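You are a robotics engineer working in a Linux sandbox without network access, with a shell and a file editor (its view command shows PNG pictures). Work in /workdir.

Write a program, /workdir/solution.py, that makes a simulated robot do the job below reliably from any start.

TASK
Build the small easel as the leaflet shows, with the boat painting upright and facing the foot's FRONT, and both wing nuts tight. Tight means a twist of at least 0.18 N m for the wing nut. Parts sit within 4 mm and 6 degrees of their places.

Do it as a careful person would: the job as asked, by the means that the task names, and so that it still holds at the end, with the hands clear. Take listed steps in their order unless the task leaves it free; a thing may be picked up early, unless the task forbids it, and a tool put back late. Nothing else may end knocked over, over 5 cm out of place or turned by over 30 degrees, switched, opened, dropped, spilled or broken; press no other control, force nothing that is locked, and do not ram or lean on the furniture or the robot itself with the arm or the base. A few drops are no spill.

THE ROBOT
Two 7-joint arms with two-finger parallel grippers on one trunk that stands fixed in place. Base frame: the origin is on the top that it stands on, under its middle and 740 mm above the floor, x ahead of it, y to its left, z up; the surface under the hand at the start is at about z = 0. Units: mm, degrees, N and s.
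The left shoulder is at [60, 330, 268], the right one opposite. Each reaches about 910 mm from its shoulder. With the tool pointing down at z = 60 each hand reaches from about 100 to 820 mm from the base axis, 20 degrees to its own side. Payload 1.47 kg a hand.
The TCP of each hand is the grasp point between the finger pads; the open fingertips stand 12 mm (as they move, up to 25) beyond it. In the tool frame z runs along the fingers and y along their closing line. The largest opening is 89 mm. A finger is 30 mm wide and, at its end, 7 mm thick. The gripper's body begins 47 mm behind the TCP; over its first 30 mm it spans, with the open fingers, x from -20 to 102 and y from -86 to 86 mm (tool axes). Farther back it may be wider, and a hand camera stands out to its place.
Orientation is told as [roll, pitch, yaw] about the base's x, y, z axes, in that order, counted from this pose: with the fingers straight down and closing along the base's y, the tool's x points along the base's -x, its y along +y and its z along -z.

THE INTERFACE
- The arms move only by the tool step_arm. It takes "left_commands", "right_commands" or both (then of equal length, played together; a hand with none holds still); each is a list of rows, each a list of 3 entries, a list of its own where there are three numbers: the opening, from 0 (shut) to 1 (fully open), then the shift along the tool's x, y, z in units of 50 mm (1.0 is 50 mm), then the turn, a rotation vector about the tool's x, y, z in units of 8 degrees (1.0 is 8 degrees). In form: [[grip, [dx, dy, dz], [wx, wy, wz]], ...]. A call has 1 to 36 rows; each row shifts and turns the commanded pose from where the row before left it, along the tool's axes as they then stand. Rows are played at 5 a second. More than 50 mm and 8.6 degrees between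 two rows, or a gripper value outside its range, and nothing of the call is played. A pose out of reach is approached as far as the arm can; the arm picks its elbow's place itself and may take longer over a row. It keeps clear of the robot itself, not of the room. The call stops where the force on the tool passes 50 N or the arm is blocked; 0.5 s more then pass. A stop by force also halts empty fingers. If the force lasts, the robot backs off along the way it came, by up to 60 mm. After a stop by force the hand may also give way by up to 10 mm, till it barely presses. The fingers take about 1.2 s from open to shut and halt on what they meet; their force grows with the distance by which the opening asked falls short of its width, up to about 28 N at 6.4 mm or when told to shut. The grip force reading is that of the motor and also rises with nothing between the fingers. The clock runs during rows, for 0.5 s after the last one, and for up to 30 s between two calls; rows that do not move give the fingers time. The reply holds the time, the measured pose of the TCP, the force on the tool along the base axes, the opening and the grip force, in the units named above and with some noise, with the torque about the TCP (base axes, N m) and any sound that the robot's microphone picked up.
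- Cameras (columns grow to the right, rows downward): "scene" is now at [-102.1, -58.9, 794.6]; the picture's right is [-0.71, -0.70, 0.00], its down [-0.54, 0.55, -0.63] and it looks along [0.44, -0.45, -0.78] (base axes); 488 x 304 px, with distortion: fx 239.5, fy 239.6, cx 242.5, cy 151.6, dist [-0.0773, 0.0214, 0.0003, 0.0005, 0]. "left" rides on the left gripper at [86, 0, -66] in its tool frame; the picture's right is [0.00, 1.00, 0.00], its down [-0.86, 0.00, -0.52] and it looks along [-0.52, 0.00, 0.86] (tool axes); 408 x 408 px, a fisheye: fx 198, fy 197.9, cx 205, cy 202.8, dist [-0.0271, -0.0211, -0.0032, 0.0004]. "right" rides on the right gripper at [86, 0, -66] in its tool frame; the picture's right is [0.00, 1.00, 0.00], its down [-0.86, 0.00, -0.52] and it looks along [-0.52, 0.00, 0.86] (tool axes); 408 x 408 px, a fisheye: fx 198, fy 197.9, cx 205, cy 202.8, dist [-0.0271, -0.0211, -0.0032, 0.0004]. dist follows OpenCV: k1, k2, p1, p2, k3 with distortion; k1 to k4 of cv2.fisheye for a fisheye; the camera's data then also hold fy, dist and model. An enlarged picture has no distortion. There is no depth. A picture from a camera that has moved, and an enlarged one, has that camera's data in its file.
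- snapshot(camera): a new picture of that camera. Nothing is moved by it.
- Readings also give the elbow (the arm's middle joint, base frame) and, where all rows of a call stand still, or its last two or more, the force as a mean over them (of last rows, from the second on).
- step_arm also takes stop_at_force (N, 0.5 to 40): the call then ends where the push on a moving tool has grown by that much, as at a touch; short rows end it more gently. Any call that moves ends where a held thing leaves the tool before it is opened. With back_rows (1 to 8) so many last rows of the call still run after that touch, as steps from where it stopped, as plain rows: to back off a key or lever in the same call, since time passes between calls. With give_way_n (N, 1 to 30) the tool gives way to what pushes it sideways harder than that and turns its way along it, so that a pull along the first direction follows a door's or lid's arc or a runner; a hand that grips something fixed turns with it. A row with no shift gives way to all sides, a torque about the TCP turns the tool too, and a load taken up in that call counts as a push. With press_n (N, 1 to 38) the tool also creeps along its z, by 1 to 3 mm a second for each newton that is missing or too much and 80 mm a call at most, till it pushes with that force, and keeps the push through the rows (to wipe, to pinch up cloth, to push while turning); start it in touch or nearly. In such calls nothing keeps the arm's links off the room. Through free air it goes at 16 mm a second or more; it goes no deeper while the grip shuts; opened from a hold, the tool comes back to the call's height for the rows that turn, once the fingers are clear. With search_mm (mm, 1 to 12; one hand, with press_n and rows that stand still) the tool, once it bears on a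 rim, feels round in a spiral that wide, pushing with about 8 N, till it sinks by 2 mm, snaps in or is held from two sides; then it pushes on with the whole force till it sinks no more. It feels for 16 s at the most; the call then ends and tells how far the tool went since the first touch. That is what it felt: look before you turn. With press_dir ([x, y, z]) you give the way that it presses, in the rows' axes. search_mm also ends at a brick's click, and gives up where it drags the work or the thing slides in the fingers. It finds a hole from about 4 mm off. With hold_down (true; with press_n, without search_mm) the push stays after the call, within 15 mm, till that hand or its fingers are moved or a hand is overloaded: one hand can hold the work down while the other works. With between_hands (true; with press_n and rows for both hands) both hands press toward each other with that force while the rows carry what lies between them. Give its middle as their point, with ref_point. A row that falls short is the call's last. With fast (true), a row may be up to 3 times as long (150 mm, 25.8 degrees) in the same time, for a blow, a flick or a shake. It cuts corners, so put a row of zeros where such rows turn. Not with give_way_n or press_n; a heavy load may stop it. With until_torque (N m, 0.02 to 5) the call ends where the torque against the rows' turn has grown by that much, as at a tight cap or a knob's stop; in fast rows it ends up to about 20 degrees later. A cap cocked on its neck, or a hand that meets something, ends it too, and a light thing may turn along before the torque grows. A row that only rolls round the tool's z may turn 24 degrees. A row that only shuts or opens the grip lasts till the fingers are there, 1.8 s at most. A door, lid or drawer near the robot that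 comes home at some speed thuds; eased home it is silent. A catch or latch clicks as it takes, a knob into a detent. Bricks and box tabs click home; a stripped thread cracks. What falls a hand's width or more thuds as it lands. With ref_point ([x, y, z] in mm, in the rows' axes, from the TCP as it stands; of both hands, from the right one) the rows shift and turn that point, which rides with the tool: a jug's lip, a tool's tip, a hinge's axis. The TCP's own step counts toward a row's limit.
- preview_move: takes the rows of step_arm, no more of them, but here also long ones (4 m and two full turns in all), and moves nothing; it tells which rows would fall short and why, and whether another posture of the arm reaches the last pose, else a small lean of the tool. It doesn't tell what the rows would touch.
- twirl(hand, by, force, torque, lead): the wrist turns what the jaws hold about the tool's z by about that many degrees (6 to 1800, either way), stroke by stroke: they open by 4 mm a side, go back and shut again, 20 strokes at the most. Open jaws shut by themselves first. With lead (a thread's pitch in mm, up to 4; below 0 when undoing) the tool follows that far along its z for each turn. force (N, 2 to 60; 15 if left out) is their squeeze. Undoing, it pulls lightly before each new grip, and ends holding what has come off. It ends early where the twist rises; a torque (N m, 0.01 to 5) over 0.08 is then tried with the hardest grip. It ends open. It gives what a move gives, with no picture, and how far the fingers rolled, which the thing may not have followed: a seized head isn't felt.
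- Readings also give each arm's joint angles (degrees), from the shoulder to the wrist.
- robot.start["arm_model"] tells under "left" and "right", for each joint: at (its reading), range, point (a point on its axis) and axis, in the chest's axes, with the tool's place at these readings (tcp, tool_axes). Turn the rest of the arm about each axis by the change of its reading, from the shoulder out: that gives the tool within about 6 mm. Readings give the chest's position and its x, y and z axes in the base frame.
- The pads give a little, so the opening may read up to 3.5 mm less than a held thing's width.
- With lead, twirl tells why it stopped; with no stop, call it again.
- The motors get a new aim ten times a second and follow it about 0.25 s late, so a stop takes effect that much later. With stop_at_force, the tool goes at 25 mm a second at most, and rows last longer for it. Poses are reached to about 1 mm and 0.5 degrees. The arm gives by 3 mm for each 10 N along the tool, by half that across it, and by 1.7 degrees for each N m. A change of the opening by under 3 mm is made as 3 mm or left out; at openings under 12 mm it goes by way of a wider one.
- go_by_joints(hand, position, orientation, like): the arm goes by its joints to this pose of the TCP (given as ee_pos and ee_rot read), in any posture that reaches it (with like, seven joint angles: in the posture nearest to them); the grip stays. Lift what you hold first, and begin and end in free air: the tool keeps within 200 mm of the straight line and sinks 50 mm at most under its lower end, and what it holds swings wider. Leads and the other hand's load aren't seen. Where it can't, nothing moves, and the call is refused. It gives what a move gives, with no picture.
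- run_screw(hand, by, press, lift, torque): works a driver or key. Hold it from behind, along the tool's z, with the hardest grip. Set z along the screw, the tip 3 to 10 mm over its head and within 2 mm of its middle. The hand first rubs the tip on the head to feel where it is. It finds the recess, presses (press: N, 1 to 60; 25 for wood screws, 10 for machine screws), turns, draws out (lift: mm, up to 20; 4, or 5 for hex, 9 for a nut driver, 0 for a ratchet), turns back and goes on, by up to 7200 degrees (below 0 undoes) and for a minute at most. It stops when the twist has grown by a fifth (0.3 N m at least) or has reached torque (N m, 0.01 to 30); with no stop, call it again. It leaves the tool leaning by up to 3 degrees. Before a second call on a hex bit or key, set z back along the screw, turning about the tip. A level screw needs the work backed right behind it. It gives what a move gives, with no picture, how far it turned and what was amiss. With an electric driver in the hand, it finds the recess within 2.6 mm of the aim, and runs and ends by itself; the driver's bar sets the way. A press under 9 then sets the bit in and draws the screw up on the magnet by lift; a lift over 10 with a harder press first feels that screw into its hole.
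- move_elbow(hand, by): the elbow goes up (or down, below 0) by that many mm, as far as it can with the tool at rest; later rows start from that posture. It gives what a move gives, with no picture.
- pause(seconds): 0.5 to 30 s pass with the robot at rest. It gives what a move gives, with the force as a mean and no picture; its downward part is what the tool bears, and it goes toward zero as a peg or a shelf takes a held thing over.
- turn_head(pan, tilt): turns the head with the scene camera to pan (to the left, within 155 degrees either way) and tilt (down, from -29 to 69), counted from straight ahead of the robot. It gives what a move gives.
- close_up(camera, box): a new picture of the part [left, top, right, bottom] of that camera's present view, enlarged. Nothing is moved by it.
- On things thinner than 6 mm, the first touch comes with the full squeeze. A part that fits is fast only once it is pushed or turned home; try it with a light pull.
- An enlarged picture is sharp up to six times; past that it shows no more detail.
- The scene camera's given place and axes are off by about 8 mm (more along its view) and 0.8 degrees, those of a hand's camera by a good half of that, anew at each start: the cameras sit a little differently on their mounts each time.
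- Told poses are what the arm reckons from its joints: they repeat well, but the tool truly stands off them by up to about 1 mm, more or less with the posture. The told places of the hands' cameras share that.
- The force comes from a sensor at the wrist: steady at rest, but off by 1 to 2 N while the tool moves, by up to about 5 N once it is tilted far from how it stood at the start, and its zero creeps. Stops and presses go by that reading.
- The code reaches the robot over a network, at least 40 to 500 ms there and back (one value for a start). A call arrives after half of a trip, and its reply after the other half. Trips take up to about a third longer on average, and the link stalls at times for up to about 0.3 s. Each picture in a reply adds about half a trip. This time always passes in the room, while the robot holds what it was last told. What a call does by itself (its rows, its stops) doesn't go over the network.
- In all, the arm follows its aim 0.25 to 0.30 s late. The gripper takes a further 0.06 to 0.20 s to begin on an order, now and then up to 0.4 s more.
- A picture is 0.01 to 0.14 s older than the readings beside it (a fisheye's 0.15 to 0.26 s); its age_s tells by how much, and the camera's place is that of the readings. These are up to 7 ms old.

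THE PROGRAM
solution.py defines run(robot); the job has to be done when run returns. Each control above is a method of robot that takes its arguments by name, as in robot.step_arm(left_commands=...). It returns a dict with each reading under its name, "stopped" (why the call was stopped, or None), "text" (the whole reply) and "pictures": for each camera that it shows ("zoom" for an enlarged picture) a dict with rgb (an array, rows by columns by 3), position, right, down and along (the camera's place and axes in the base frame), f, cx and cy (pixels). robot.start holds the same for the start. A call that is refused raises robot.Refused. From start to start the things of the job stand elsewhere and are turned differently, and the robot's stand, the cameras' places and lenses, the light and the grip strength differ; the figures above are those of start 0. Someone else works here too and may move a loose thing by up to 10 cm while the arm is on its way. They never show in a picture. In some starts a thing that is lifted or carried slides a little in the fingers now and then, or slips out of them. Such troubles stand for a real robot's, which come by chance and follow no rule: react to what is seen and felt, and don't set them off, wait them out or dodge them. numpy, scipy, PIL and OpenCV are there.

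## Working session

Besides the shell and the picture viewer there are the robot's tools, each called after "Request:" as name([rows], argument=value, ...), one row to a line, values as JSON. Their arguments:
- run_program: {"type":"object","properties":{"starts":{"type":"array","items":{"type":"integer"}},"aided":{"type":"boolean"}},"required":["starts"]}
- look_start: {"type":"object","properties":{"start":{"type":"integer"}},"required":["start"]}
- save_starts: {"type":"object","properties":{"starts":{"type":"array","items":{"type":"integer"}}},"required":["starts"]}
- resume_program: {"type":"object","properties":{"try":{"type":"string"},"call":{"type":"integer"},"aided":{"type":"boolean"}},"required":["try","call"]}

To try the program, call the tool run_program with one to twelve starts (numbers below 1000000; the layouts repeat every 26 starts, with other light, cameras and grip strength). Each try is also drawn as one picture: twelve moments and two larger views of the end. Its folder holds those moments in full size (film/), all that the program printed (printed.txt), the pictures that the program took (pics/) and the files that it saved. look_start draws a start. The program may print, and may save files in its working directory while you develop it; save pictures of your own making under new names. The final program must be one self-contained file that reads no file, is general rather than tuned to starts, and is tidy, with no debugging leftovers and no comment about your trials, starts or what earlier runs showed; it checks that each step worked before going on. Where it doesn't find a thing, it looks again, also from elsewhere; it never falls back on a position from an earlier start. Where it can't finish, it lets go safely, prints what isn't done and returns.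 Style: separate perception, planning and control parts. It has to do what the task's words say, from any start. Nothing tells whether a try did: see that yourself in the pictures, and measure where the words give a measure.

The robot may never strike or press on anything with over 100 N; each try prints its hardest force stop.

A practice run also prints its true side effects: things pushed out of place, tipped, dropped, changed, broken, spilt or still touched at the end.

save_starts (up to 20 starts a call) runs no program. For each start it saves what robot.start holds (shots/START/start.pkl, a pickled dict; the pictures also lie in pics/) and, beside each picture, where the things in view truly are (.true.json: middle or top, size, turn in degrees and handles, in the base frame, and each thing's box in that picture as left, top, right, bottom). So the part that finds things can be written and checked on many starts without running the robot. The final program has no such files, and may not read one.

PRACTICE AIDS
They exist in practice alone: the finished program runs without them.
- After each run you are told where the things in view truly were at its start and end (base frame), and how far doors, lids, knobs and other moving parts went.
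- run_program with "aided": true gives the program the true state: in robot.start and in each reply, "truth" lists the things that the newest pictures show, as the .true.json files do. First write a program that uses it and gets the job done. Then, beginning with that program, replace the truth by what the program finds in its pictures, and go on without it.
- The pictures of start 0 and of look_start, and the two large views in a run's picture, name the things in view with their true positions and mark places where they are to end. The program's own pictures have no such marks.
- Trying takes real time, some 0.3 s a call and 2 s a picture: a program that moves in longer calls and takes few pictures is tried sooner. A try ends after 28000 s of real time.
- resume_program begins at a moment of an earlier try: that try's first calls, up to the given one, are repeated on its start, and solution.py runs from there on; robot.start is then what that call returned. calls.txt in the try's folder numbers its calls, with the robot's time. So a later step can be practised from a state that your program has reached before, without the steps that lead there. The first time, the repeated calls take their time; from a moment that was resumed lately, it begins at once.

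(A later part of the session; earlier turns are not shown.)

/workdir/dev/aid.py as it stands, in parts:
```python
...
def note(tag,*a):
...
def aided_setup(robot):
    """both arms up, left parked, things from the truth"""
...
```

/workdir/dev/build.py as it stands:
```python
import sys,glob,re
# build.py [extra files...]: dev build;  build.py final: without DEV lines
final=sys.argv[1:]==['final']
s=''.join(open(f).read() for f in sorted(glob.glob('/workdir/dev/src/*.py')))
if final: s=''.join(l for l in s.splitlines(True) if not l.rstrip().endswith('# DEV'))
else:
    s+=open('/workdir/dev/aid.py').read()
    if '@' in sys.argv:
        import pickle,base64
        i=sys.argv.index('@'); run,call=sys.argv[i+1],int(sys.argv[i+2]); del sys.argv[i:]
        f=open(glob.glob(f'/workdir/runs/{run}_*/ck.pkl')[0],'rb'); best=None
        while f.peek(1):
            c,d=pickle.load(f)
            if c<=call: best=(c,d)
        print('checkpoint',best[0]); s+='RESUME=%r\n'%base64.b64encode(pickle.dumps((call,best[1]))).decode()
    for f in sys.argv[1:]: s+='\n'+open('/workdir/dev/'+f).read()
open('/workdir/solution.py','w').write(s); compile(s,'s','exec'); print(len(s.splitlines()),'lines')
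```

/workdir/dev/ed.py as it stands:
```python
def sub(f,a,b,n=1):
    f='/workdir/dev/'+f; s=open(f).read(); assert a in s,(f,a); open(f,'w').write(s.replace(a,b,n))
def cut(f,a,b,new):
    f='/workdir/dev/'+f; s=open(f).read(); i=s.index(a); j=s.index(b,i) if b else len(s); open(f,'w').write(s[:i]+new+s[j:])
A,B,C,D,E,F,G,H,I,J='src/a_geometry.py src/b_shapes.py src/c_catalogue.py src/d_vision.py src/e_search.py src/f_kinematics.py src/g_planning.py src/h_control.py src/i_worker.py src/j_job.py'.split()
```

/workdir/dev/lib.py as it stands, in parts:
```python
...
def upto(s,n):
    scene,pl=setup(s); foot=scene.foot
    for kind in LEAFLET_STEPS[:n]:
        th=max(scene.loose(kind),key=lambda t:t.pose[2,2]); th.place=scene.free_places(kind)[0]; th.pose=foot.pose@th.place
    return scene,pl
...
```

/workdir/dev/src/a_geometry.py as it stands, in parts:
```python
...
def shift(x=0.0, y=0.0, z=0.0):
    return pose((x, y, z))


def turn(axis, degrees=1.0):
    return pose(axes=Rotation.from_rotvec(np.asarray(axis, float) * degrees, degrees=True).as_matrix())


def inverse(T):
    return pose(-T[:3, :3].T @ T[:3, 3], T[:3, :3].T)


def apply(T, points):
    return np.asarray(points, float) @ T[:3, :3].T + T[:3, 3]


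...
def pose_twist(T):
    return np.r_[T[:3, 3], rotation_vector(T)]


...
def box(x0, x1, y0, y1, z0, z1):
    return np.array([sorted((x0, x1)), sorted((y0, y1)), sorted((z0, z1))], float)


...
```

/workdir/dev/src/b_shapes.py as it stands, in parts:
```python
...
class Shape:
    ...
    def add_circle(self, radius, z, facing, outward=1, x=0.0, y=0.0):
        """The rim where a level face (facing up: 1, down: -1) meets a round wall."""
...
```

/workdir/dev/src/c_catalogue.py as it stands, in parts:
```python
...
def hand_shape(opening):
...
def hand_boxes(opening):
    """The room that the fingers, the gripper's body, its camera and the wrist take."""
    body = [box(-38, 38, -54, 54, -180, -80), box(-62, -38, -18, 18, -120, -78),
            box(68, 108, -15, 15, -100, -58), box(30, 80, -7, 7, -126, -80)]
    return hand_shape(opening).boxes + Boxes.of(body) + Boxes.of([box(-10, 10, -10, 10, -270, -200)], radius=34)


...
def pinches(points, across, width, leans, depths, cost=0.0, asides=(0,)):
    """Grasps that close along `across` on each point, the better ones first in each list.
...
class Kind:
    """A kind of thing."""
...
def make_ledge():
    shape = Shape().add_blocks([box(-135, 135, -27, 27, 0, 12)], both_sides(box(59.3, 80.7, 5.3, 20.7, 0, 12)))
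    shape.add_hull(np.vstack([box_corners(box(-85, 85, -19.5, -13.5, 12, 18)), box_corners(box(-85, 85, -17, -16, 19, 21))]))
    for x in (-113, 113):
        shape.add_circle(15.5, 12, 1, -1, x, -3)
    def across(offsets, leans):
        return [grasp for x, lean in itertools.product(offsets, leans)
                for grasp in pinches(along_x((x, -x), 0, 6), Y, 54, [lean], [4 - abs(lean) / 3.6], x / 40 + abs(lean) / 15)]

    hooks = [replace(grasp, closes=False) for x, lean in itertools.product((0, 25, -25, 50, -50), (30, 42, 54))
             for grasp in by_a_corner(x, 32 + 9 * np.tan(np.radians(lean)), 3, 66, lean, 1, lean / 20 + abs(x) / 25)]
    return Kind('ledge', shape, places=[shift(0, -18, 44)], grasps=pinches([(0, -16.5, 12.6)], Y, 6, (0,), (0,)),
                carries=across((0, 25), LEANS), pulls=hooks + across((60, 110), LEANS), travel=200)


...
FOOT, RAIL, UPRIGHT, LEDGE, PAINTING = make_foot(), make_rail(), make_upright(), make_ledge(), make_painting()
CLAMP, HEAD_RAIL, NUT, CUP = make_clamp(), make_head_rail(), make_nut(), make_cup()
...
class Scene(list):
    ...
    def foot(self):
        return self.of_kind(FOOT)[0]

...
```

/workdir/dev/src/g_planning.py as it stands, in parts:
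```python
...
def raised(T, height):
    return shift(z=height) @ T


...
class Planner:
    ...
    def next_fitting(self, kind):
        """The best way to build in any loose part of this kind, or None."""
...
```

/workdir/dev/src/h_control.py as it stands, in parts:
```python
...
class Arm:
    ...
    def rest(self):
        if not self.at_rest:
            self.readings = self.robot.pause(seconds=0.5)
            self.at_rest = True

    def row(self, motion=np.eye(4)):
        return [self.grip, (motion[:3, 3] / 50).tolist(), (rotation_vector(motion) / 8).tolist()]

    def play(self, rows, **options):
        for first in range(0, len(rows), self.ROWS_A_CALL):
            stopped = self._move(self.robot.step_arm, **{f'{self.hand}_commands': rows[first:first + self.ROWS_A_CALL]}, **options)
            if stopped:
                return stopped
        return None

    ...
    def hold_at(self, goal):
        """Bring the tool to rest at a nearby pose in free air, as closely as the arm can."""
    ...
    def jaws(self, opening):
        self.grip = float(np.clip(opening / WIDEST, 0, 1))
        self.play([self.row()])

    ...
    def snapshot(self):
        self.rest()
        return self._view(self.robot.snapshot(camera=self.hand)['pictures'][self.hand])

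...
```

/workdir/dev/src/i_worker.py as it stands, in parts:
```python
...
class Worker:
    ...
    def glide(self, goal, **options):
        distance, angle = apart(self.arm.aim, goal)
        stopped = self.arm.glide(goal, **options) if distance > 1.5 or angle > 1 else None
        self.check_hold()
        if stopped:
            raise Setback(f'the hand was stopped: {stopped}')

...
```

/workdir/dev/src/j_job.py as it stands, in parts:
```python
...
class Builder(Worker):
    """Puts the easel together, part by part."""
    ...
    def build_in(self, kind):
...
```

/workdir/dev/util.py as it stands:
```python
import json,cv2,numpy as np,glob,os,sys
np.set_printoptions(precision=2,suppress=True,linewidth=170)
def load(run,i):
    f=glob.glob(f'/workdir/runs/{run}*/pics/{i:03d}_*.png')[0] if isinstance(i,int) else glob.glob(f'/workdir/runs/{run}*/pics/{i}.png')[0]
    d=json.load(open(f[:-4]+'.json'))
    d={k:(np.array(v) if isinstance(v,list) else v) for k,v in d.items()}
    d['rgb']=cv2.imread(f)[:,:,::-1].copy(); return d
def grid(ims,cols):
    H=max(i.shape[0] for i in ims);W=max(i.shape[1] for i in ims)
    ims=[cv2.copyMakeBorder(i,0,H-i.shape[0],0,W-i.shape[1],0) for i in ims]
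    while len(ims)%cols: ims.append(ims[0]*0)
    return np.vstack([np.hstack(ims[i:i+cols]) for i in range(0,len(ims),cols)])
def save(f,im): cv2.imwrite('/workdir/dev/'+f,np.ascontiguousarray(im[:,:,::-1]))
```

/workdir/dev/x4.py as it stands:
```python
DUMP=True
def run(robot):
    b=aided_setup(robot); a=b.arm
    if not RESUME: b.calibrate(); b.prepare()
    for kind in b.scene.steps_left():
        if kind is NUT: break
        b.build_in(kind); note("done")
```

```bash
cd /workdir/dev; cat src/h_*.py src/i_*.py src/j_*.py; cat lib.py tplan.py
```

```text
# ======================================================================================
# Control, part 1: one arm, its jaws and its camera
# ======================================================================================

class Setback(Exception):
    """A move or a step did not go as it should."""


class Arm:
    ROWS_A_CALL = 36

    def __init__(self, robot, hand):
        self.robot, self.hand = robot, hand
        self.readings = robot.start
        self.chain = Chain(robot.start, hand)
        self.lens = View(robot.start['pictures'][hand])
        self.mount = np.eye(4)
        self.grip = 1.0
        self.at_rest = True
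        self.aim = self.tool

    def _read(self, name):
        return np.array(self.readings[f'{self.hand}_{name}'], float)

    @property
    def tool(self):
        return pose(self._read('ee_pos'), Rotation.from_euler('xyz', self._read('ee_rot'), degrees=True).as_matrix() @ TOOL_DOWN)

    @property
    def posture(self):
        return self._read('joint angles')

    @property
    def opening(self):
        return float(self._read('gripper_width'))

    @property
    def force(self):
        return self._read('contact_force')

    @property
    def torque(self):
        return self._read('ft_torque')

    def _move(self, control, **arguments):
        """Returns why the move was stopped, or None."""
        self.readings = control(**arguments)
        self.at_rest = False
        return self.readings['stopped']

    def rest(self):
        if not self.at_rest:
            self.readings = self.robot.pause(seconds=0.5)
            self.at_rest = True

    def row(self, motion=np.eye(4)):
        return [self.grip, (motion[:3, 3] / 50).tolist(), (rotation_vector(motion) / 8).tolist()]

    def play(self, rows, **options):
        for first in range(0, len(rows), self.ROWS_A_CALL):
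            stopped = self._move(self.robot.step_arm, **{f'{self.hand}_commands': rows[first:first + self.ROWS_A_CALL]}, **options)
            if stopped:
                return stopped
        return None

    def follow(self, poses, **options):
        """Lead the tool through the poses. The rows start from the pose last aimed at, which is finer than the arm's steps."""
        poses = [self.aim] + list(poses)
        stopped = self.play([self.row(inverse(a) @ b) for a, b in zip(poses, poses[1:])], **options)
        self.aim = poses[-1]
        if stopped:
            way = np.vstack([line(a, b, 0.2) for a, b in zip(poses, poses[1:])])
            misses = np.linalg.norm((way - self.tool)[:, :3] * [30, 30, 30, 1], axis=(1, 2))
            self.aim = way[misses.argmin()] if misses.min() < 1.5 else self.tool
        return stopped

    def glide(self, goal, step=20.0, **options):
        """Move the tool in a straight line, `step` mm a row at most."""
        distance, angle = apart(self.aim, goal)
        count = int(max(distance / step, angle / 6)) + 1
        return self.follow([between(self.aim, goal, (k + 1) / count) for k in range(count)], **options)

    def hold_at(self, goal):
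        """Bring the tool to rest at a nearby pose in free air, as closely as the arm can."""
        for _ in range(3):
            if self.glide(goal, step=10):
                raise Setback('the hand met something')
            self.rest()
            distance, angle = apart(self.tool, goal)
            if distance < 1.0 and angle < 0.6:
                break
            print('resync', round(distance, 2), round(angle, 2))  # DEV
            self.aim = self.tool

    def swing(self, posture):
        """Go by the joints, in pieces short enough for the way to be the planned one."""
        start = self.posture
        pieces = int(np.max(np.abs(posture - start) / [35, 30, 35, 35, 60, 50, 100])) + 1
        for first, last in itertools.pairwise(np.linspace(start, posture, pieces + 1)):
            tools = self.chain.forward(np.linspace(first, last, int(np.abs(last - first).max() / 2.5) + 2))[0]
            angles = Rotation.from_matrix(tools[-1, :3, :3] @ TOOL_DOWN).as_euler('xyz', degrees=True)
            before, self.aim = self.aim, tools[-1]
            try:
                stopped = self._move(self.robot.go_by_joints, hand=self.hand, position=tools[-1, :3, 3].tolist(),
                                     orientation=angles.tolist(), like=last.tolist())
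            except self.robot.Refused:
                print('REFUSED', first.round(), last.round())  # DEV
                self.aim = before
                stopped = self.follow(tools[1:])
            if stopped:
                self.aim = self.tool
                raise Setback(f'the arm was stopped on its way: {stopped}')

    def jaws(self, opening):
        self.grip = float(np.clip(opening / WIDEST, 0, 1))
        self.play([self.row()])

    def _view(self, picture):
        return View(picture, self.mount, [(hand_shape(round(self.opening)), self.tool)])

    def snapshot(self):
        self.rest()
        return self._view(self.robot.snapshot(camera=self.hand)['pictures'][self.hand])

    def close_up(self, points, margin=8):
        """An enlarged picture of the part of the view where the points lie."""
        self.rest()
        pixels = self.lens.pixels(apply(inverse(self.tool @ CAMERA @ self.mount), points))
        pixels = np.clip(pixels, 30, self.lens.size - 30)
        half = np.clip(np.ptp(pixels, axis=0).max() / 2 + margin, 30, 140)
        middle = np.clip((pixels.min(0) + pixels.max(0)) / 2, half + 8, self.lens.size - half - 8)
        frame = np.r_[middle - half, middle + half].round().astype(int).tolist()
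        return self._view(self.robot.close_up(camera=self.hand, box=frame)['pictures']['zoom'])


# ======================================================================================
# Control, part 2: getting about, looking, taking and putting down
# ======================================================================================

class Worker:
    """The working arm, with what it knows of the things on the table."""

    def __init__(self, robot):
        self.arm = Arm(robot, 'right')
        self.scene = Scene()
        self.planner = Planner(self.arm.chain, self.scene)
        self.held = None
        self.hold = None

    @property
    def bulk(self):
        hand = hand_boxes(round(self.arm.opening))
        return hand + self.held.kind.shape.boxes.at(inverse(self.hold.tool)) if self.held else hand

    # ---- getting about

    def travel(self, posture):
        arm = self.arm
        way = self.planner.way(arm.posture, posture, self.bulk, self.planner.obstacles([self.held]))
        if way is None:
            raise Setback('there is no free way for the arm')
        departure, postures, arrival = way
        self.glide(departure)
        for posture in postures:
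            arm.swing(posture)
            self.check_hold()
        self.glide(arrival)

    def glide(self, goal, **options):
        distance, angle = apart(self.arm.aim, goal)
        stopped = self.arm.glide(goal, **options) if distance > 1.5 or angle > 1 else None
        self.check_hold()
        if stopped:
            raise Setback(f'the hand was stopped: {stopped}')

    def visit(self, target, distance, slants, **choice):
        """Go where the camera sees the target; tells whether there is such a place."""
        postures = self.planner.stations(target, distance, slants, self.bulk, **choice)
        if not len(postures):
            return False
        effort = self.planner.strain(postures) + np.abs(postures - self.arm.posture).max(1) / 40
        self.travel(postures[effort.argmin()])
        return True

    # ---- looking

    def pictures(self, *spots, wide=True):
        """A wide picture, and a close-up of each set of points."""
        views = [self.arm.snapshot()] if wide else []
        views += [self.arm.close_up(points) for points in spots]
        for view in views if self.held else ():
            view.blockers.append((self.held.kind.shape, self.arm.tool @ inverse(self.hold.tool)))
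        return views

    def calibrate(self):
        foot = self.scene.foot
        groups = []
        for slant, distance, count in ((31, 230, 4), (0, 230, 1), (52, 260, 2)):
            for sector in np.arange(count) * 360 / count:
                if self.visit(foot.middle, distance, [slant], bearings=sector + np.linspace(0, 200 / count, 5)):
                    groups.append(self.pictures(apply(foot.pose, FOOT.shape.corners), wide=False))
        found = calibrate(FOOT.shape, foot.pose, groups)
        if found is None:
            raise Setback('the camera could not be checked against the foot')
        self.arm.mount, foot.pose = found
        foot.doubt = 0.5

    def sight(self, thing, around, wide=True):
        """Measure a loose thing from where the hand is; tells whether it is where it was thought to be."""
        near = thing.kind.shape.edges[:, :3]
        near = apply(thing.pose, near)
        near = near[np.linalg.norm(near - around, axis=1) < 100]
        views = self.pictures(near, wide=wide)
        far = 2 + 1.5 * thing.doubt
        size = np.linalg.norm(np.ptp(thing.kind.shape.corners, axis=0))
        fit = fit_shape(thing.kind.shape, thing.pose, views, [far, far, 0.5, 0.15, 0.15, 100 * far / size], others=self.scene.around(thing))
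        note('sight', thing, fit, views)  # DEV
        if fit.support < 0.5:
            return False
        self.scene.move(thing, fit.pose)
        thing.doubt = min(thing.doubt, 1.0)
        return True

    def measure_hold(self):
        """Measure how the held thing sits between the fingers, and whether it has slid."""
        shape = self.held.kind.shape
        self.arm.rest()
        tool = self.arm.tool
        points = apply(inverse(self.hold.tool), shape.edges[:, :3])
        view = self.arm.close_up(apply(tool, points[points[:, 0] > min(10, points[:, 0].max() - 30)]), margin=20)
        guess, pivot = tool @ inverse(self.hold.tool), tool @ shift(z=fingertip_depth(self.hold.width) - 6)
        pivot = pivot @ turn(Y, np.degrees(np.arctan2(-tool[2, 0], -tool[2, 2])))
        fits = [fit_shape(shape, guess, [view], spread, pivot) for spread in
                ([0.6, 0.5, 0.6, 0.3, 0.4, 0.3], [0.7, 0.6, 5, 0.4, 4, 0.3], [6, 0.7, 6, 0.5, 6, 0.5])]
        print('   ', [(round(f.support, 2), round(f.merit, 3), pose_twist(inverse(pivot) @ f.pose @ inverse(guess) @ pivot)[::2].round(1).tolist()) for f in fits])  # DEV
        fit = fits[np.argmax([fit.merit - margin for fit, margin in zip(fits, (0, 0.04, 0.1))])]
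        self.held.pose = guess  # DEV
        note('hold' if fit is fits[0] else 'SLID', self.held, fit, [view], pivot)  # DEV
        if fit.support < 0.45:
            raise Setback(f'the {self.held.kind.name} does not sit in the fingers as it should')
        self.held.pose, self.hold = fit.pose, replace(self.hold, tool=inverse(fit.pose) @ tool)

    # ---- taking and putting down

    def check_hold(self):
        if self.held:
            self.held.pose = self.arm.tool @ inverse(self.hold.tool)
            if not -4 < self.arm.opening - self.hold.width < 2.5:
                raise Setback(f'the {self.held.kind.name} is not between the fingers')

    def reach_round(self, transfer):
        """Take a last look at the thing, and lower the open fingers round it."""
        arm, thing, grasp = self.arm, transfer.thing, transfer.grasp
        planned = thing.pose @ grasp.tool
        self.travel(transfer.hover)
        arm.jaws(transfer.opening + 10)
        if not self.sight(thing, planned[:3, 3]):
            raise Setback(f'the {thing.kind.name} is not where it was')
        tool = level(thing.pose, thing.kind) @ grasp.tool
        if max(apart(tool, planned)) > 10:
            raise Setback(f'the {thing.kind.name} has moved')
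        arm.jaws(transfer.opening)
        arm.hold_at(raised(tool, 30))
        if arm.glide(tool, stop_at_force=6):
            note('touch', arm.tool[2, 3] - tool[2, 3], arm.force)  # DEV
            if arm.tool[2, 3] > tool[2, 3] + 2.5:
                raise Setback(f'the fingers met something over the {thing.kind.name}')
        if not self.sight(thing, tool[:3, 3], wide=False):
            raise Setback(f'the {thing.kind.name} has gone from between the fingers')

    def close_on(self, thing, grasp):
        arm = self.arm
        arm.jaws(0)
        arm.rest()
        grip = inverse(thing.pose) @ arm.tool
        centred = grip @ shift(y=(inverse(grip) @ grasp.tool)[1, 3])
        self.held, self.hold = thing, replace(grasp, tool=pose(centred[:3, 3], grasp.tool[:3, :3]))
        note('closed', arm.opening, arm.force, pose_twist(inverse(grasp.tool) @ grip))  # DEV
        self.check_hold()

    def take(self, transfer):
        self.reach_round(transfer)
        self.close_on(transfer.thing, transfer.grasp)
        self.glide(raised(self.arm.aim, 45), step=12)

    def withdraw(self):
        clear = self.planner.escape(self.arm.aim, self.bulk, self.planner.obstacles([self.held]), self.arm.posture)
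        self.glide(self.arm.aim @ shift(z=-40) if clear is None else clear)

    def release(self):
        """Open the fingers and draw the hand back."""
        self.arm.jaws(self.hold.width + 8)
        self.held = self.hold = None
        self.withdraw()

    def put_down(self, target):
        arm, thing = self.arm, self.held
        tool = target @ self.hold.tool
        arm.hold_at(raised(tool, 14))
        arm.glide(raised(tool, -4), step=3, stop_at_force=4)
        arm.rest()
        self.check_hold()
        note('put', pose_twist(inverse(target) @ thing.pose), arm.force)  # DEV
        if arm.tool[2, 3] > tool[2, 3] + 6:
            raise Setback(f'something lies where the {thing.kind.name} was to go')
        thing.pose, thing.doubt = target, 1.5
        self.release()

    def pull(self, transfer):
        arm, thing, grasp = self.arm, transfer.thing, transfer.grasp
        self.reach_round(transfer)
        if grasp.closes:
            arm.jaws(0)
        stopped = arm.glide(transfer.target @ grasp.tool, step=6, stop_at_force=20)
        arm.rest()
        note('pulled', stopped, arm.force, arm.opening)  # DEV
        slack = 0 if grasp.closes else 5 * unit(grasp.tool[:3, 2] * [1, 1, 0])
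        self.scene.move(thing, level(arm.aim @ inverse(grasp.tool) @ pose(np.zeros(3) + slack), thing.kind))
        arm.jaws(transfer.opening)
        self.glide(raised(arm.aim, HOVER) if grasp.closes else pose(thing.pose[:3, :3] @ slack) @ raised(arm.aim, HOVER))
        thing.doubt = 8.0
        if not self.sight(thing, arm.tool[:3, 3]):
            raise Setback(f'the {thing.kind.name} did not come along')

    def move(self, transfer):
        """Bring a thing to another place on the table."""
        note('move', transfer.thing.kind.name, transfer.entry is None, transfer.cost, transfer.hover.round())  # DEV
        if transfer.entry is None:
            self.pull(transfer)
        else:
            self.take(transfer)
            self.travel(transfer.entry)
            self.measure_hold()
            self.put_down(transfer.target)


def level(T, kind):
    """The nearest pose in which a thing of this kind lies flat, with its middle kept."""
    rests = [rest @ twin for rest in kind.rests for twin in kind.twins]
    up = max((rest[2, :3] for rest in rests), key=lambda axis: axis @ T[2, :3])
    middle = pose(apply(T, kind.shape.middle))
    return middle @ turn(np.degrees(np.cross(T[:3, :3] @ up, Z))) @ inverse(middle) @ T


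# ======================================================================================
# The job: the leaflet's steps
# ======================================================================================

class Builder(Worker):
    """Puts the easel together, part by part."""

    def sockets(self, kind, place):
        """The built things that a part goes onto, each with the point of it that the part meets first."""
        if kind in (RAIL, UPRIGHT):
            points = along_x((-SPAN, SPAN), 55, 28) if kind is RAIL else [place[:3, 3] + 22 * Z]
            return [(self.scene.foot, np.array(points))]
        if kind in (PAINTING, CUP):
            ledge, = self.scene.built(LEDGE)
            points = along_x((-SPAN, SPAN), -3, 12) if kind is PAINTING else [(place[0, 3], -3, 12)]
            return [(ledge, np.array(points))]
        return [(upright, np.array([(0, 0, 222)])) for upright in self.scene.built(UPRIGHT)
                if kind is not NUT or upright.place[0, 3] == place[0, 3]]

    def aim(self, place, target):
        """Look at the sockets from both sides, the part in hand, and tell the pose that the part is to take."""
        arm, kind = self.arm, self.held.kind
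        sockets = self.sockets(kind, place)
        turned = pose(axes=(inverse(self.scene.foot.pose) @ target)[:3, :3])
        entry = kind.waiting(target) @ self.hold.tool
        obstacles = self.planner.obstacles([self.held])
        views = []
        for side in (1, -1):
            for offset in ASIDE[kind]:
                aside = raised(entry, 10) @ shift(y=side * offset)
                way = line(arm.tool, aside)
                if (self.planner.tool_room(way, self.bulk, obstacles).min() > 3
                        and self.planner.can_follow(way, arm.posture, obstacles) is not None):
                    self.glide(aside)
                    spots = [apply(host.pose, point) + box_corners(box(-20, 20, -20, 20, -20, 14))
                             for host, points in sockets for point in points]
                    views += self.pictures(*spots, wide=False)
                    break
        self.glide(entry)
        for host, points in sockets:
            pivot = pose(apply(host.pose, points).mean(0))
            shape = SOCKET_SHAPES.get(host.kind, host.kind.shape)
            fit = fit_shape(shape, host.pose, views, [2.5, 2.5, 1, 0.3, 0.3, 0.8], pivot, self.scene.around(host, self.held))
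            note('socket', host, fit, views, pivot, shape)  # DEV
            if fit.support < 0.4:
                raise Setback(f'the {host.kind.name} is not where it was')
            host.pose = fit.pose
        seen = np.vstack([apply(host.pose, points) for host, points in sockets])
        meant = np.vstack([apply(np.eye(4) if host.place is None else host.place, points) for host, points in sockets])
        if len(seen) == 2:
            yaw = bearing(seen[1] - seen[0]) - bearing(meant[1] - meant[0])
        else:
            yaw = bearing((sockets[0][0] if kind is not NUT else self.scene.foot).pose[:3, 0])
        frame = pose(seen.mean(0)) @ turn(Z, yaw) @ pose(-meant.mean(0))
        return frame @ place @ turned

    def prepare(self):
        """Move whatever lies awkwardly for the steps to come."""
        for _ in range(8):
            transfer = self.planner.preparation()
            if transfer is None:
                break
            self.move(transfer)

    def build_in(self, kind):
        transfer = self.planner.next_fitting(kind)
        if transfer is None or transfer.cost > Planner.AWKWARD:
            self.prepare()
            transfer = self.planner.next_fitting(kind)
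        if transfer is None:
            raise Setback(f'the arm has no way to fit the {kind.name}')
        thing, place = transfer.thing, nearest_place(self.scene, kind, transfer.target)
        note('plan', kind.name, transfer.grasp.cost, transfer.cost, transfer.opening, transfer.hover.round(), transfer.entry.round())  # DEV
        self.take(transfer)
        self.travel(transfer.entry)
        target = self.aim(place, transfer.target)
        self.measure_hold()
        if kind is NUT:
            return self.screw(target, place)
        self.lower(target)
        thing.pose, thing.place, thing.doubt = target, place, 0.5
        self.release()

    def lower(self, target):
        """Lower the held part onto its seat; where it lands on a rim instead, feel round in a spiral."""
        arm, kind = self.arm, self.held.kind
        across = unit(arm.tool[:3, 1] * [1, 1, 0])
        height = kind.travel + 4
        for k in range(16):
            ahead, aside = np.sqrt(k) * np.array([np.cos(2.4 * k), np.sin(2.4 * k)]) * kind.play
            tried = pose(ahead * np.cross(across, Z) + aside * across) @ target @ turn(Z, 0.3 * ((k + 1) % 3 - 1))
            seat = tried @ self.hold.tool
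            if not k:
                self.glide(raised(seat, kind.travel + 22))
            arm.hold_at(raised(seat, height))
            stopped = arm.glide(raised(seat, -4), step=5, stop_at_force=6)
            arm.rest()
            self.check_hold()
            left = arm.tool[2, 3] - seat[2, 3]
            note('down', pose_twist(inverse(target) @ self.held.pose), arm.force, arm.torque, bool(stopped))  # DEV
            if left < 4:
                self.measure_hold()
                return
            height = left + 4
            self.glide(raised(arm.aim, 4))
        raise Setback(f'the {kind.name} does not go down into its place')


ASIDE = {RAIL: (60, 40, 25), UPRIGHT: (40, 25), LEDGE: (85, 60, 40), PAINTING: (40, 25), CLAMP: (85, 60, 40),
         HEAD_RAIL: (75, 55, 35), NUT: (40, 25), CUP: (40, 25, 15)}
SOCKET_SHAPES = {UPRIGHT: make_upright().shape.drop_edges(lambda x, y, z: z < 160)}
import glob as _g
for _f in sorted(_g.glob('/workdir/dev/src/*.py')): exec(compile(open(_f).read(),_f,'exec'))
exec(open('/workdir/dev/aid.py').read())
from util import *
import pickle,time
from layouts import truth
def dump(run,n):
    d=pickle.load(open(_g.glob(f'/workdir/runs/{run}_*/n{n:03d}_*.pkl')[0],'rb')); d['kind']=KINDS[d['kind']]
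    d['views']=[View(p,m,[(hand_shape(round(d['opening'])),T)]) for p,m,T in d['views']]; return d
def start(s): return pickle.load(open(f'/workdir/shots/{s}/start.pkl','rb'))
def worst(pl,tools,bulk,without):
    b=bulk.at(tools); out=[]
    for t in pl.scene:
        if t in without: continue
        g=b.gaps(t.kind.shape.boxes.at(t.pose,t.doubt)); out.append((round(g.min(),1),t.kind.name,int(g.argmin()%len(bulk.radii))))
    for o,n in((pl.trunk,'trunk'),(TABLE,'table')): g=b.gaps(o); out.append((round(g.min(),1),n,int(g.argmin()%len(bulk.radii))))
    return [(float(a),b,c) for a,b,c in sorted(out)[:2]]
def setup(s):
    scene=Scene(things_of(truth(s)))
    for t in scene: t.doubt=5 if t.kind is LEAFLET else 1
    return scene,Planner(Chain(start(s),'right'),scene)
def whypick(pl,th,grasps,n=8):
    ob=pl.obstacles([th]); k=0
    for g in sorted(grasps,key=lambda g:g.cost):
        tool=th.pose@g.tool
        if tool[2,2]>-.4: continue
        p=pl.picking(tool,ob,g.width); Q,ok=pl.chain.postures(tool)
        print('  pick %.1f'%g.cost,g.tool[:3,3].round(),'lean %.0f'%np.degrees(np.arcsin(tool[2,0])),p and round(p[2],1),worst(pl,line(raised(tool,55),tool),hand_boxes(g.width+6),[th]),Q[0,0].round(),ok[0,0],pl.arm_room(Q[0,:1],ob).round())
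        k+=1
        if k>=n: break
def upto(s,n):
    scene,pl=setup(s); foot=scene.foot
    for kind in LEAFLET_STEPS[:n]:
        th=max(scene.loose(kind),key=lambda t:t.pose[2,2]); th.place=scene.free_places(kind)[0]; th.pose=foot.pose@th.place
    return scene,pl
def topview(scene,extra=(),k=.45,title=''):
    im=np.full((int(950*k),int(1300*k),3),255,np.uint8); P=lambda p:np.c_[(330-p[:,1])*k,(900-p[:,0])*k].astype(np.int32)
    for r in(300,500,700): cv2.circle(im,tuple(P(np.array([[60,-330]]))[0].tolist()),int(r*k),(220,220,220))
    for t in scene:
        for s in t.kind.shape.solids: cv2.polylines(im,[cv2.convexHull(P(apply(t.pose,s)))],True,(0,0,0),1,cv2.LINE_AA)
    for b,c in extra:
        for F,h in zip(b.frames,b.halves): cv2.polylines(im,[cv2.convexHull(P(apply(F,box_corners(np.c_[-h,h]))))],True,c,1,cv2.LINE_AA)
    cv2.putText(im,title,(5,20),0,.6,(0,0,0)); return im
from lib import *
import sys
def one(s):
    t0=time.time()
    scene=Scene(things_of(truth(s))); ch=Chain(start(s),'right'); pl=Planner(ch,scene)
    for t in scene: t.doubt=5 if t.kind is LEAFLET else 1
    foot=scene.foot; foot.doubt=0.5
    out=f'{s:2d} '; q=np.array([20,0,0,90,0,90,20.])
    def do(tr):
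        nonlocal q
        th=tr.thing
        r1=pl.way(q,tr.hover,hand_boxes(tr.opening),pl.obstacles())
        if tr.entry is None:
            d=apart(th.pose,tr.target)[0]; scene.move(th,tr.target); q=ch.solve(raised(tr.target@tr.grasp.tool,55),tr.hover)[0][0]
            return (th.kind.name[:4] if tr.grasp.closes else 'rake')+f'{d:.0f}:{tr.cost:.1f}'+'!'*(r1 is None)
        bulk=hand_boxes(tr.grasp.width)+th.kind.shape.boxes.at(inverse(tr.grasp.tool))
        r2=pl.way(tr.hover,tr.entry,bulk,pl.obstacles([th]))
        th.pose=tr.target
        e=pl.escape(tr.target@tr.grasp.tool,hand_boxes(tr.grasp.width+8),pl.obstacles())
        q=ch.solve(e,tr.entry)[0][0]
        return f'{th.kind.name[:4]}:{tr.grasp.cost:.0f}/{tr.cost:.1f}'+''.join('!' if r is None else '' for r in(r1,r2))
    def room():
        o=''
        for _ in range(7):
            tr=pl.preparation()
            if tr is None: break
            o+=' ['+do(tr)+']'
        return o
    out+=room()
    for kind in LEAFLET_STEPS:
        tr=pl.next_fitting(kind)
        if tr is None or tr.cost>8: out+=room(); tr=pl.next_fitting(kind)
        if tr is None:
            out+=f' {kind.name[:4]}:FAIL'; th=scene.loose(kind)[0]; th.place=scene.free_places(kind)[0]; th.pose=foot.pose@th.place; continue
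        out+=' '+do(tr); tr.thing.place=nearest_place(scene,kind,tr.target); tr.thing.doubt=.5
    return out+f' {time.time()-t0:.0f}s'
if __name__=='__main__':
    import multiprocessing as mp
    with mp.Pool(2) as p:
        for o in p.imap(one,list(map(int,sys.argv[1:])) or range(26)): print(o,flush=True)
```

```bash
cd /workdir/dev; cat > /tmp/e.py <<'EOF'
import sys; sys.path.insert(0,'/workdir/dev')
from ed import *
cut(C,"    body = [box(-38","    return hand_shape(opening).boxes","""    body = [box(-35, 35, -54, 54, -180, -80), box(-62, -35, -18, 18, -120, -78),
            box(70, 106, -14, 14, -100, -58), box(30, 80, -4.5, 4.5, -126, -80)]
""")
sub(C,"""    return Kind('ledge', shape, places=[shift(0, -18, 44)], grasps=pinches([(0, -16.5, 12.6)], Y, 6, (0,), (0,)),
""","""    astride = pinches([(0, 0, 6)], Y, 54, (0,), (4.5,), asides=(17,))
    return Kind('ledge', shape, places=[shift(0, -18, 44)], grasps=astride + pinches([(0, -16.5, 12.6)], Y, 6, (0,), (0,), 3),
""")
sub(C,"""        shape.add_circle(15.5, 12, 1, -1, x, -3)
""","""        shape.add_circle(15.5, 12, 1, -1, x, -3)

""")
sub(I,"""        print('   ', [(round(f.support, 2), round(f.merit, 3),""","""        print('   ', [(round(float(f.support), 2), round(float(f.merit), 3),""")
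EOF
python /tmp/e.py; python build.py x4.py @ 025 143; ls ../runs | tail -5; cat > t.py <<'EOF'
from lib import *
scene,pl=upto(2,3)
for t in scene:
    if t.place is not None: t.doubt=.5
tr=pl.next_fitting(LEDGE); print(tr.cost,tr.grasp)
EOF
python t.py
```

```text
checkpoint 143
1859 lines
022_start15
023_start15
024_start12
025_start2
026_start2
1.0747025005361441 Grasp(tool=array([[ -1.  ,   0.  ,   0.  , -17.  ],
       [  0.  ,   1.  ,   0.  ,   0.  ],
       [  0.  ,   0.  ,  -1.  ,  23.44],
       [  0.  ,   0.  ,   0.  ,   1.  ]]), width=54, cost=0.0, closes=True)
```

View /workdir/start0/pics/000_scene.png

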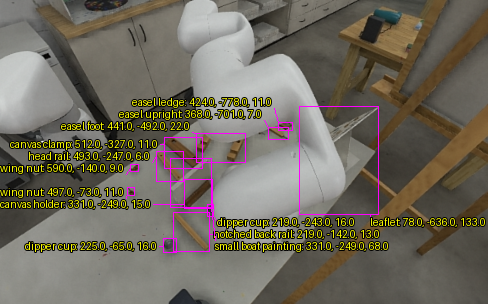

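Request:
resume_program(try="025_start2", call=143, aided=true)

```text
start 2: the program ran to its end; ended at 370 s after 150 calls; force stops 0; side effects: none; picture: runs/027_start2/film.png
truly, at the start (base frame, mm): easel foot middle [462.0, -218.0, 22.0], turned 146.0 degrees; notched back rail middle [445.0, 101.0, 13.0], turned 134.0 degrees; easel upright middle [643.0, -253.0, 7.0], turned 130.0 degrees; dipper cup middle [236.0, 176.0, 16.0], turned 131.0 degrees; easel upright middle [669.0, -309.0, 7.0], turned 133.0 degrees; dipper cup middle [128.0, -48.0, 16.0], turned -88.0 degrees; easel ledge middle [679.0, -408.0, 11.0], turned -138.0 degrees; small boat painting middle [233.0, -158.0, 68.0], turned 159.0 degrees; canvas clamp middle [364.0, -23.0, 11.0], turned -161.0 degrees; head rail middle [162.0, 51.0, 6.0], turned 145.0 degrees; wing nut middle [308.0, 71.0, 11.0], turned 171.0 degrees; wing nut middle [279.0, 121.0, 11.0], turned -142.0 degrees; leaflet middle [387.0, -536.0, 133.0], turned 142.0 degrees; canvas holder middle [233.0, -158.0, 15.0], turned 159.0 degrees
truly, at the end (base frame, mm): easel foot middle [462.0, -219.0, 22.0], turned 146.0 degrees; notched back rail middle [431.0, -264.0, 17.0], turned 146.0 degrees; easel upright middle [523.0, -254.0, 125.0], turned -34.0 degrees; dipper cup middle [236.0, 176.0, 16.0], turned 131.0 degrees; easel upright middle [408.0, -175.0, 125.0], turned 146.0 degrees; dipper cup middle [128.0, -48.0, 16.0], turned -88.0 degrees; easel ledge middle [473.0, -203.0, 55.0], turned 146.0 degrees; small boat painting middle [476.0, -201.0, 116.0], turned 146.0 degrees; canvas clamp middle [471.0, -208.0, 179.0], turned 146.0 degrees; head rail middle [466.0, -214.0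, 227.0], turned 146.0 degrees; wing nut middle [308.0, 71.0, 11.0], turned 171.0 degrees; wing nut middle [279.0, 121.0, 11.0], turned -142.0 degrees; canvas holder middle [233.0, -158.0, 15.0], turned 159.0 degrees; leaflet middle [387.0, -536.0, 133.0], turned 142.0 degrees
6, 2.8, 0.2])]
[210] SLID#10 painting sup 0.97 n 84 [-0.36  0.71  2.15  0.08  0.17  0.19]
    truth-fit [ 0.71 -0.45 -2.43]
[215] down [-0.76 -0.62 -1.69 -0.08  0.07 -0.08] [-0.3 -0.6  2.7] [ 0.02 -0.02 -0.04] False
    [(0.97, 0.793, [-0.2, -0.2, 0.2]), (0.97, 0.814, [-0.1, -0.9, 0.2]), (0.97, 0.815, [-0.2, -0.7, 0.2])]
[216] hold#11 painting sup 0.97 n 84 [-0.24 -0.24 -0.21 -0.03  0.2  -0.19]
    truth-fit [ 0.73 -0.47 -2.11]
[218] done
[218] plan canvas clamp 0.0 0.12 68 [ 45.   6.   0. 136.  -0.  38.  26.] [ 17. -10.   0. 116.   0.  73.  51.]
[224] sight#12 canvas clamp sup 1.00 n 364 [-0.23 -0.07 -0.21  0.02 -0.04 -0.33]
[230] sight#13 canvas clamp sup 1.00 n 148 [-0.28  0.1   0.03 -0.01  0.02  0.03]
[232] closed 46.0 [ 0.  -0.2  0.4] [ 0.39 -0.15 -0.02 -0.2   0.08  0.2 ]
[244] socket#14 upright sup 0.92 n 213 [ 0.02  0.11  0.41  0.05  0.02 -0.07]
[244] socket#15 upright sup 0.84 n 135 [ 2.26 -0.21  1.07  0.01 -0.02 -0.02]
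    [(0.91, 0.605, [0.3, 1.2, -0.5]), (1.0, 0.868, [0.4, 3.5, 0.7]), (1.0, 0.872, [0.4, 3.6, 0.7])]
[246] SLID#16 canvas clamp sup 1.00 n 93 [ 0.41  0.27  3.48 -0.01  0.65 -0.03]
    truth-fit [-0.24  0.14 -0.96]
[251] down [-1.14  0.06 -0.98 -0.09  0.05  0.09] [-0.5 -0.1  2.6] [0.   0.04 0.02] False
    [(0.93, 0.689, [0.2, -0.1, 0.1]), (0.93, 0.69, [0.2, -0.1, 0.1]), (0.93, 0.692, [0.2, -0.1, 0.1])]
[252] hold#17 canvas clamp sup 0.93 n 75 [ 0.19  0.25 -0.06  0.03  0.05 -0.  ]
    truth-fit [-0.12  0.43 -0.5 ]
[254] done
[254] plan head rail 0.0 0.2 46 [ 75.   1.   0. 144.  -0.  36. 110.] [ 16. -11.   0. 118.   0.  73.  50.]
[262] sight#18 head rail sup 1.00 n 294 [-0.75 -0.17 -0.27 -0.01 -0.02 -0.52]
resync 1.22 0.31
[270] sight#19 head rail sup 1.00 n 148 [ 0.37 -0.4  -0.26  0.01  0.01  0.01]
[272] closed 24.0 [-0.1 -0.4  0. ] [-0.81 -0.24  0.19  0.2   0.19  0.29]
[284] socket#20 upright sup 0.94 n 182 [ 0.21 -0.61 -0.11  0.05 -0.04  0.01]
[284] socket#21 upright sup 0.83 n 178 [ 0.29 -0.61 -0.16  0.    0.04  0.04]
    [(1.0, 0.829, [-0.1, 0.0, 0.0]), (1.0, 0.849, [-0.1, 0.6, 0.4]), (1.0, 0.853, [-0.1, 0.5, 0.4])]
[286] hold#22 head rail sup 1.00 n 74 [-0.13  0.73  0.04  0.01  0.01  0.07]
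    truth-fit [ 0.22 -0.71 -1.26]
[290] down [-0.48 -0.89  0.05 -0.11  0.11  0.12] [-0.4  0.   0.3] [ 0.02 -0.03  0.  ] True
    [(0.95, 0.689, [0.2, 0.0, 0.0]), (0.95, 0.689, [0.2, 0.5, 0.4]), (0.95, 0.69, [0.2, 0.6, 0.4])]
[291] hold#23 head rail sup 0.95 n 67 [ 0.15 -0.06  0.02 -0.    0.   -0.07]
    truth-fit [ 0.11 -0.45 -0.68]
[293] done
```

```bash
cd /workdir/runs/027_start2; head -32 printed.txt; tail -8 calls.txt | cut -c1-250
```

```text
[143] plan ledge 0.0 1.11 76 [ -6.  41.   0.  83.  -0.  56. -48.] [ 15.  -7.   0. 114.   0.  72.  49.]
[150] sight#1 ledge sup 0.87 n 843 [ 0.15  0.07 -0.44  0.05 -0.05 -0.28]
[156] sight#2 ledge sup 0.75 n 256 [-0.28 -0.16 -0.11  0.    0.01 -0.02]
[158] closed 54.0 [-0.1  0.2 -0.1] [ 0.99 -0.44 -0.2  -0.01 -0.06 -0.2 ]
[171] socket#3 upright sup 0.96 n 226 [-0.03 -1.22  0.49  0.05  0.09 -0.09]
[171] socket#4 upright sup 0.96 n 63 [-1.68  0.47  0.11  0.02  0.03 -0.2 ]
    [(0.6, 0.365, [0.1, -0.1, 0.0]), (0.77, 0.489, [0.3, 7.1, 4.3]), (0.78, 0.498, [0.3, 7.2, 4.3])]
[173] SLID#5 ledge sup 0.77 n 346 [ 0.26  0.58  7.12 -0.    4.31 -0.06]
    truth-fit [-0.13  0.26 -0.78]
[179] down [-1.65 -0.43  0.65  0.2   0.2  -0.16] [-0.8  0.6  0.7] [-0.08 -0.1   0.  ] True
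    [(0.76, 0.445, [-0.1, 0.1, -0.1]), (0.77, 0.449, [-0.1, 0.4, -0.3]), (0.76, 0.451, [-0.1, 0.4, -0.3])]
[180] hold#6 ledge sup 0.76 n 339 [-0.14  0.12  0.15  0.02 -0.15 -0.1 ]
    truth-fit [ 0.21  0.06 -0.27]
[182] done
[182] plan painting 1.0 2.3 38 [ 37. -40.   0. 158.   9.  68.  54.] [ 16.   4.   0. 114.   8.  69.  46.]
[188] sight#7 painting sup 0.75 n 166 [ 0.22 -0.73 -0.12 -0.   -0.01  0.24]
[194] sight#8 painting sup 0.88 n 118 [-0.32  0.25 -0.16 -0.    0.01 -0.17]
[196] closed 16.0 [-0.1  0.3  0.1] [ 0.49 -0.06 -0.07  0.15  0.   -0.32]
[208] socket#9 ledge sup 0.97 n 439 [ 0.78  0.1  -0.31  0.12  0.03 -0.24]
    [(0.99, 0.659, [0.1, 0.3, 0.1]), (0.97, 0.721, [-0.4, 2.1, 0.2]), (0.97, 0.738, [-0.6, 2.8, 0.2])]
[210] SLID#10 painting sup 0.97 n 84 [-0.36  0.71  2.15  0.08  0.17  0.19]
    truth-fit [ 0.71 -0.45 -2.43]
[215] down [-0.76 -0.62 -1.69 -0.08  0.07 -0.08] [-0.3 -0.6  2.7] [ 0.02 -0.02 -0.04] False
    [(0.97, 0.793, [-0.2, -0.2, 0.2]), (0.97, 0.814, [-0.1, -0.9, 0.2]), (0.97, 0.815, [-0.2, -0.7, 0.2])]
[216] hold#11 painting sup 0.97 n 84 [-0.24 -0.24 -0.21 -0.03  0.2  -0.19]
    truth-fit [ 0.73 -0.47 -2.11]
[218] done
[218] plan canvas clamp 0.0 0.12 68 [ 45.   6.   0. 136.  -0.  38.  26.] [ 17. -10.   0. 116.   0.  73.  51.]
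[224] sight#12 canvas clamp sup 1.00 n 364 [-0.23 -0.07 -0.21  0.02 -0.04 -0.33]
[230] sight#13 canvas clamp sup 1.00 n 148 [-0.28  0.1   0.03 -0.01  0.02  0.03]
[232] closed 46.0 [ 0.  -0.2  0.4] [ 0.39 -0.15 -0.02 -0.2   0.08  0.2 ]
[244] socket#14 upright sup 0.92 n 213 [ 0.02  0.11  0.41  0.05  0.02 -0.07]
286 361.4 s close_up
287 362.6 s step_arm
288 363.7 s pause
289 366.2 s step_arm
290 367.4 s pause
291 367.5 s close_up
292 368.7 s step_arm
293 369.8 s step_arm
```

View /workdir/runs/027_start2/film.png

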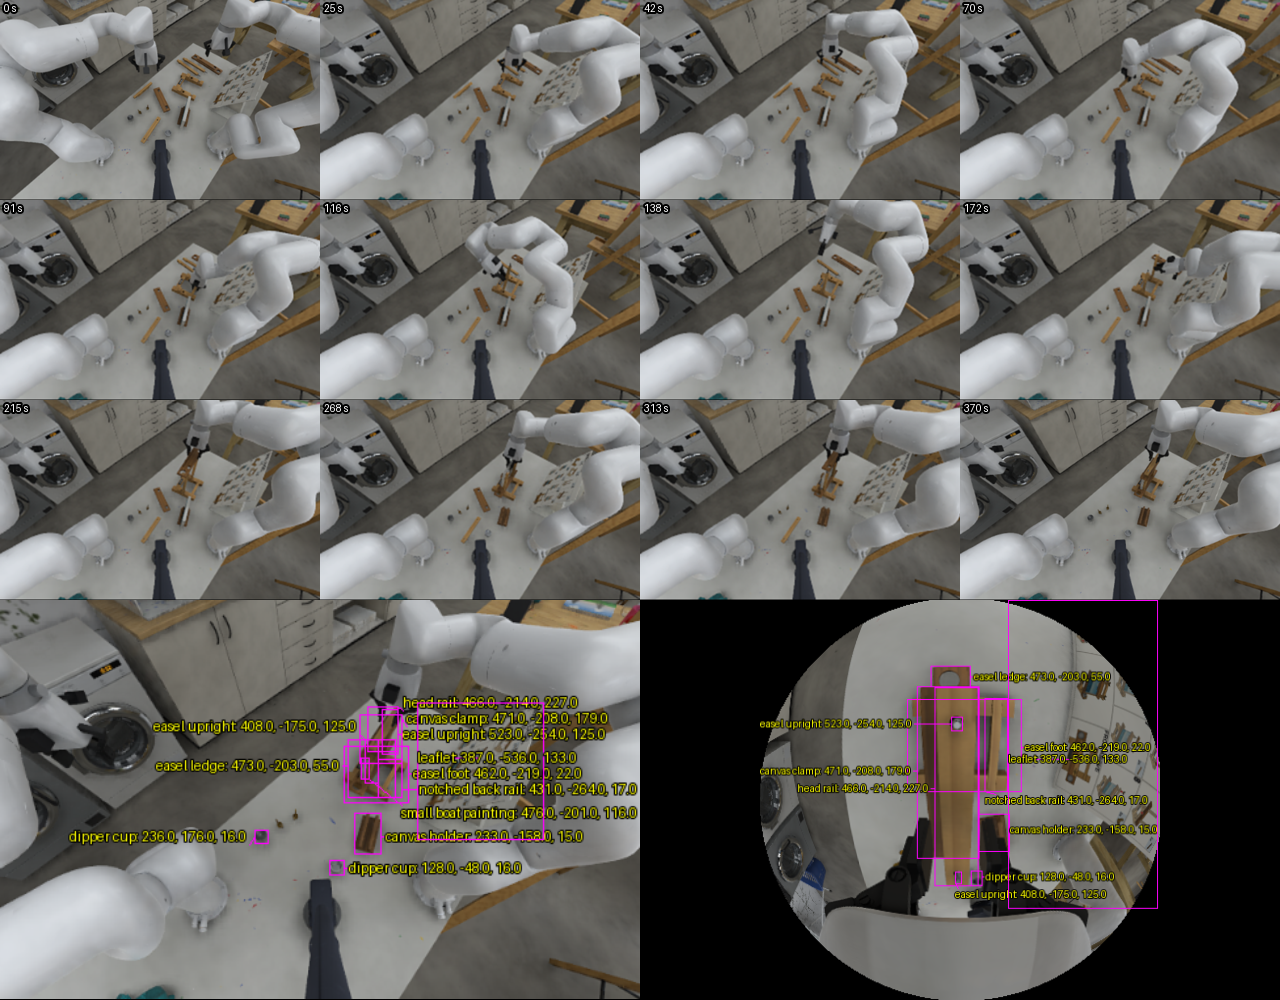

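```bash
cd /workdir/dev; cat > x6.py <<'EOF'
DUMP=True
def tru(b,tag,names=('wing nut','easel foot','head rail')):
    r=b.arm.robot.snapshot(camera='right'); F=inverse(b.scene.foot.pose)
    print('   T',tag,[(t['name'][:7],apply(F,t['centre']).round(1).tolist(),round(t['yaw'],1),round(t.get('tilt',0),1)) for t in r['truth'] if t['name'] in names and (t['centre'][2]>100 or t['name']=='easel foot')])
def screw(self,target,place):
    arm=self.arm; seat=target@self.hold.tool
    tru(self,'above',('wing nut','easel foot','head rail','easel upright'))
    arm.hold_at(raised(seat,20))
    s=arm.glide(raised(seat,2),step=2,stop_at_force=3); arm.rest()
    note('down',pose_twist(inverse(seat)@arm.tool),arm.force,s,arm.posture); tru(self,'down')
    axis=(inverse(seat)@target)[:3,3]; print(axis)
    for k in range(4):
        rows=[arm.row(turn(Z,20))]*9
        s=arm.play(rows,press_n=3); print(arm.readings['text'][:600] if k==0 else ''); arm.rest()
        note('turned',(inverse(seat)@arm.tool)[:3,3],arm.force,arm.torque,s,arm.opening); tru(self,'t')
        arm.jaws(46); arm.play([arm.row(turn(Z,-20))]*9); arm.rest(); tru(self,'o'); arm.jaws(0); arm.rest()
        note('regrip',(inverse(seat)@arm.tool)[:3,3],arm.force,arm.torque,arm.opening)
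Builder.screw=screw
def run(robot):
    b=aided_setup(robot); a=b.arm
    b.build_in(NUT)
EOF
python build.py x6.py @ 027 293
```

```text
checkpoint 293
1873 lines
```

Request:
resume_program(try="027_start2", call=293, aided=true)

```text
start 2: the program crashed; ended at 366 s after 0 calls; force stops 0; side effects: none; picture: runs/028_start2/film.png
truly, at the start (base frame, mm): easel foot middle [462.0, -218.0, 22.0], turned 146.0 degrees; notched back rail middle [445.0, 101.0, 13.0], turned 134.0 degrees; easel upright middle [643.0, -253.0, 7.0], turned 130.0 degrees; dipper cup middle [236.0, 176.0, 16.0], turned 131.0 degrees; easel upright middle [669.0, -309.0, 7.0], turned 133.0 degrees; dipper cup middle [128.0, -48.0, 16.0], turned -88.0 degrees; easel ledge middle [679.0, -408.0, 11.0], turned -138.0 degrees; small boat painting middle [233.0, -158.0, 68.0], turned 159.0 degrees; canvas clamp middle [364.0, -23.0, 11.0], turned -161.0 degrees; head rail middle [162.0, 51.0, 6.0], turned 145.0 degrees; wing nut middle [308.0, 71.0, 11.0], turned 171.0 degrees; wing nut middle [279.0, 121.0, 11.0], turned -142.0 degrees; leaflet middle [387.0, -536.0, 133.0], turned 142.0 degrees; canvas holder middle [233.0, -158.0, 15.0], turned 159.0 degrees
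truly, at the end (base frame, mm): easel foot middle [462.0, -219.0, 22.0], turned 146.0 degrees; notched back rail middle [431.0, -264.0, 17.0], turned 146.0 degrees; easel upright middle [523.0, -254.0, 125.0], turned -34.0 degrees; dipper cup middle [236.0, 176.0, 16.0], turned 131.0 degrees; easel upright middle [408.0, -175.0, 125.0], turned 146.0 degrees; dipper cup middle [128.0, -48.0, 16.0], turned -88.0 degrees; easel ledge middle [473.0, -204.0, 55.0], turned 146.0 degrees; small boat painting middle [475.0, -200.0, 116.0], turned 146.0 degrees; canvas clamp middle [471.0, -207.0, 179.0], turned 146.0 degrees; head rail middle [466.0, -214.0, 227.0], turned 146.0 degrees; wing nut middle [308.0, 71.0, 11.0], turned 171.0 degrees; wing nut middle [279.0, 121.0, 11.0], turned -142.0 degrees; canvas holder middle [233.0, -158.0, 15.0], turned 159.0 degrees; leaflet middle [387.0, -536.0, 133.0], turned 142.0 degrees
Traceback (most recent call last):
  File "solution.py", line 1873, in run
    b.build_in(NUT)
    ~~~~~~~~~~^^^^^
  File "solution.py", line 1733, in build_in
    raise Setback(f'the arm has no way to fit the {kind.name}')
<run_path>.Setback: the arm has no way to fit the wing nut
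```

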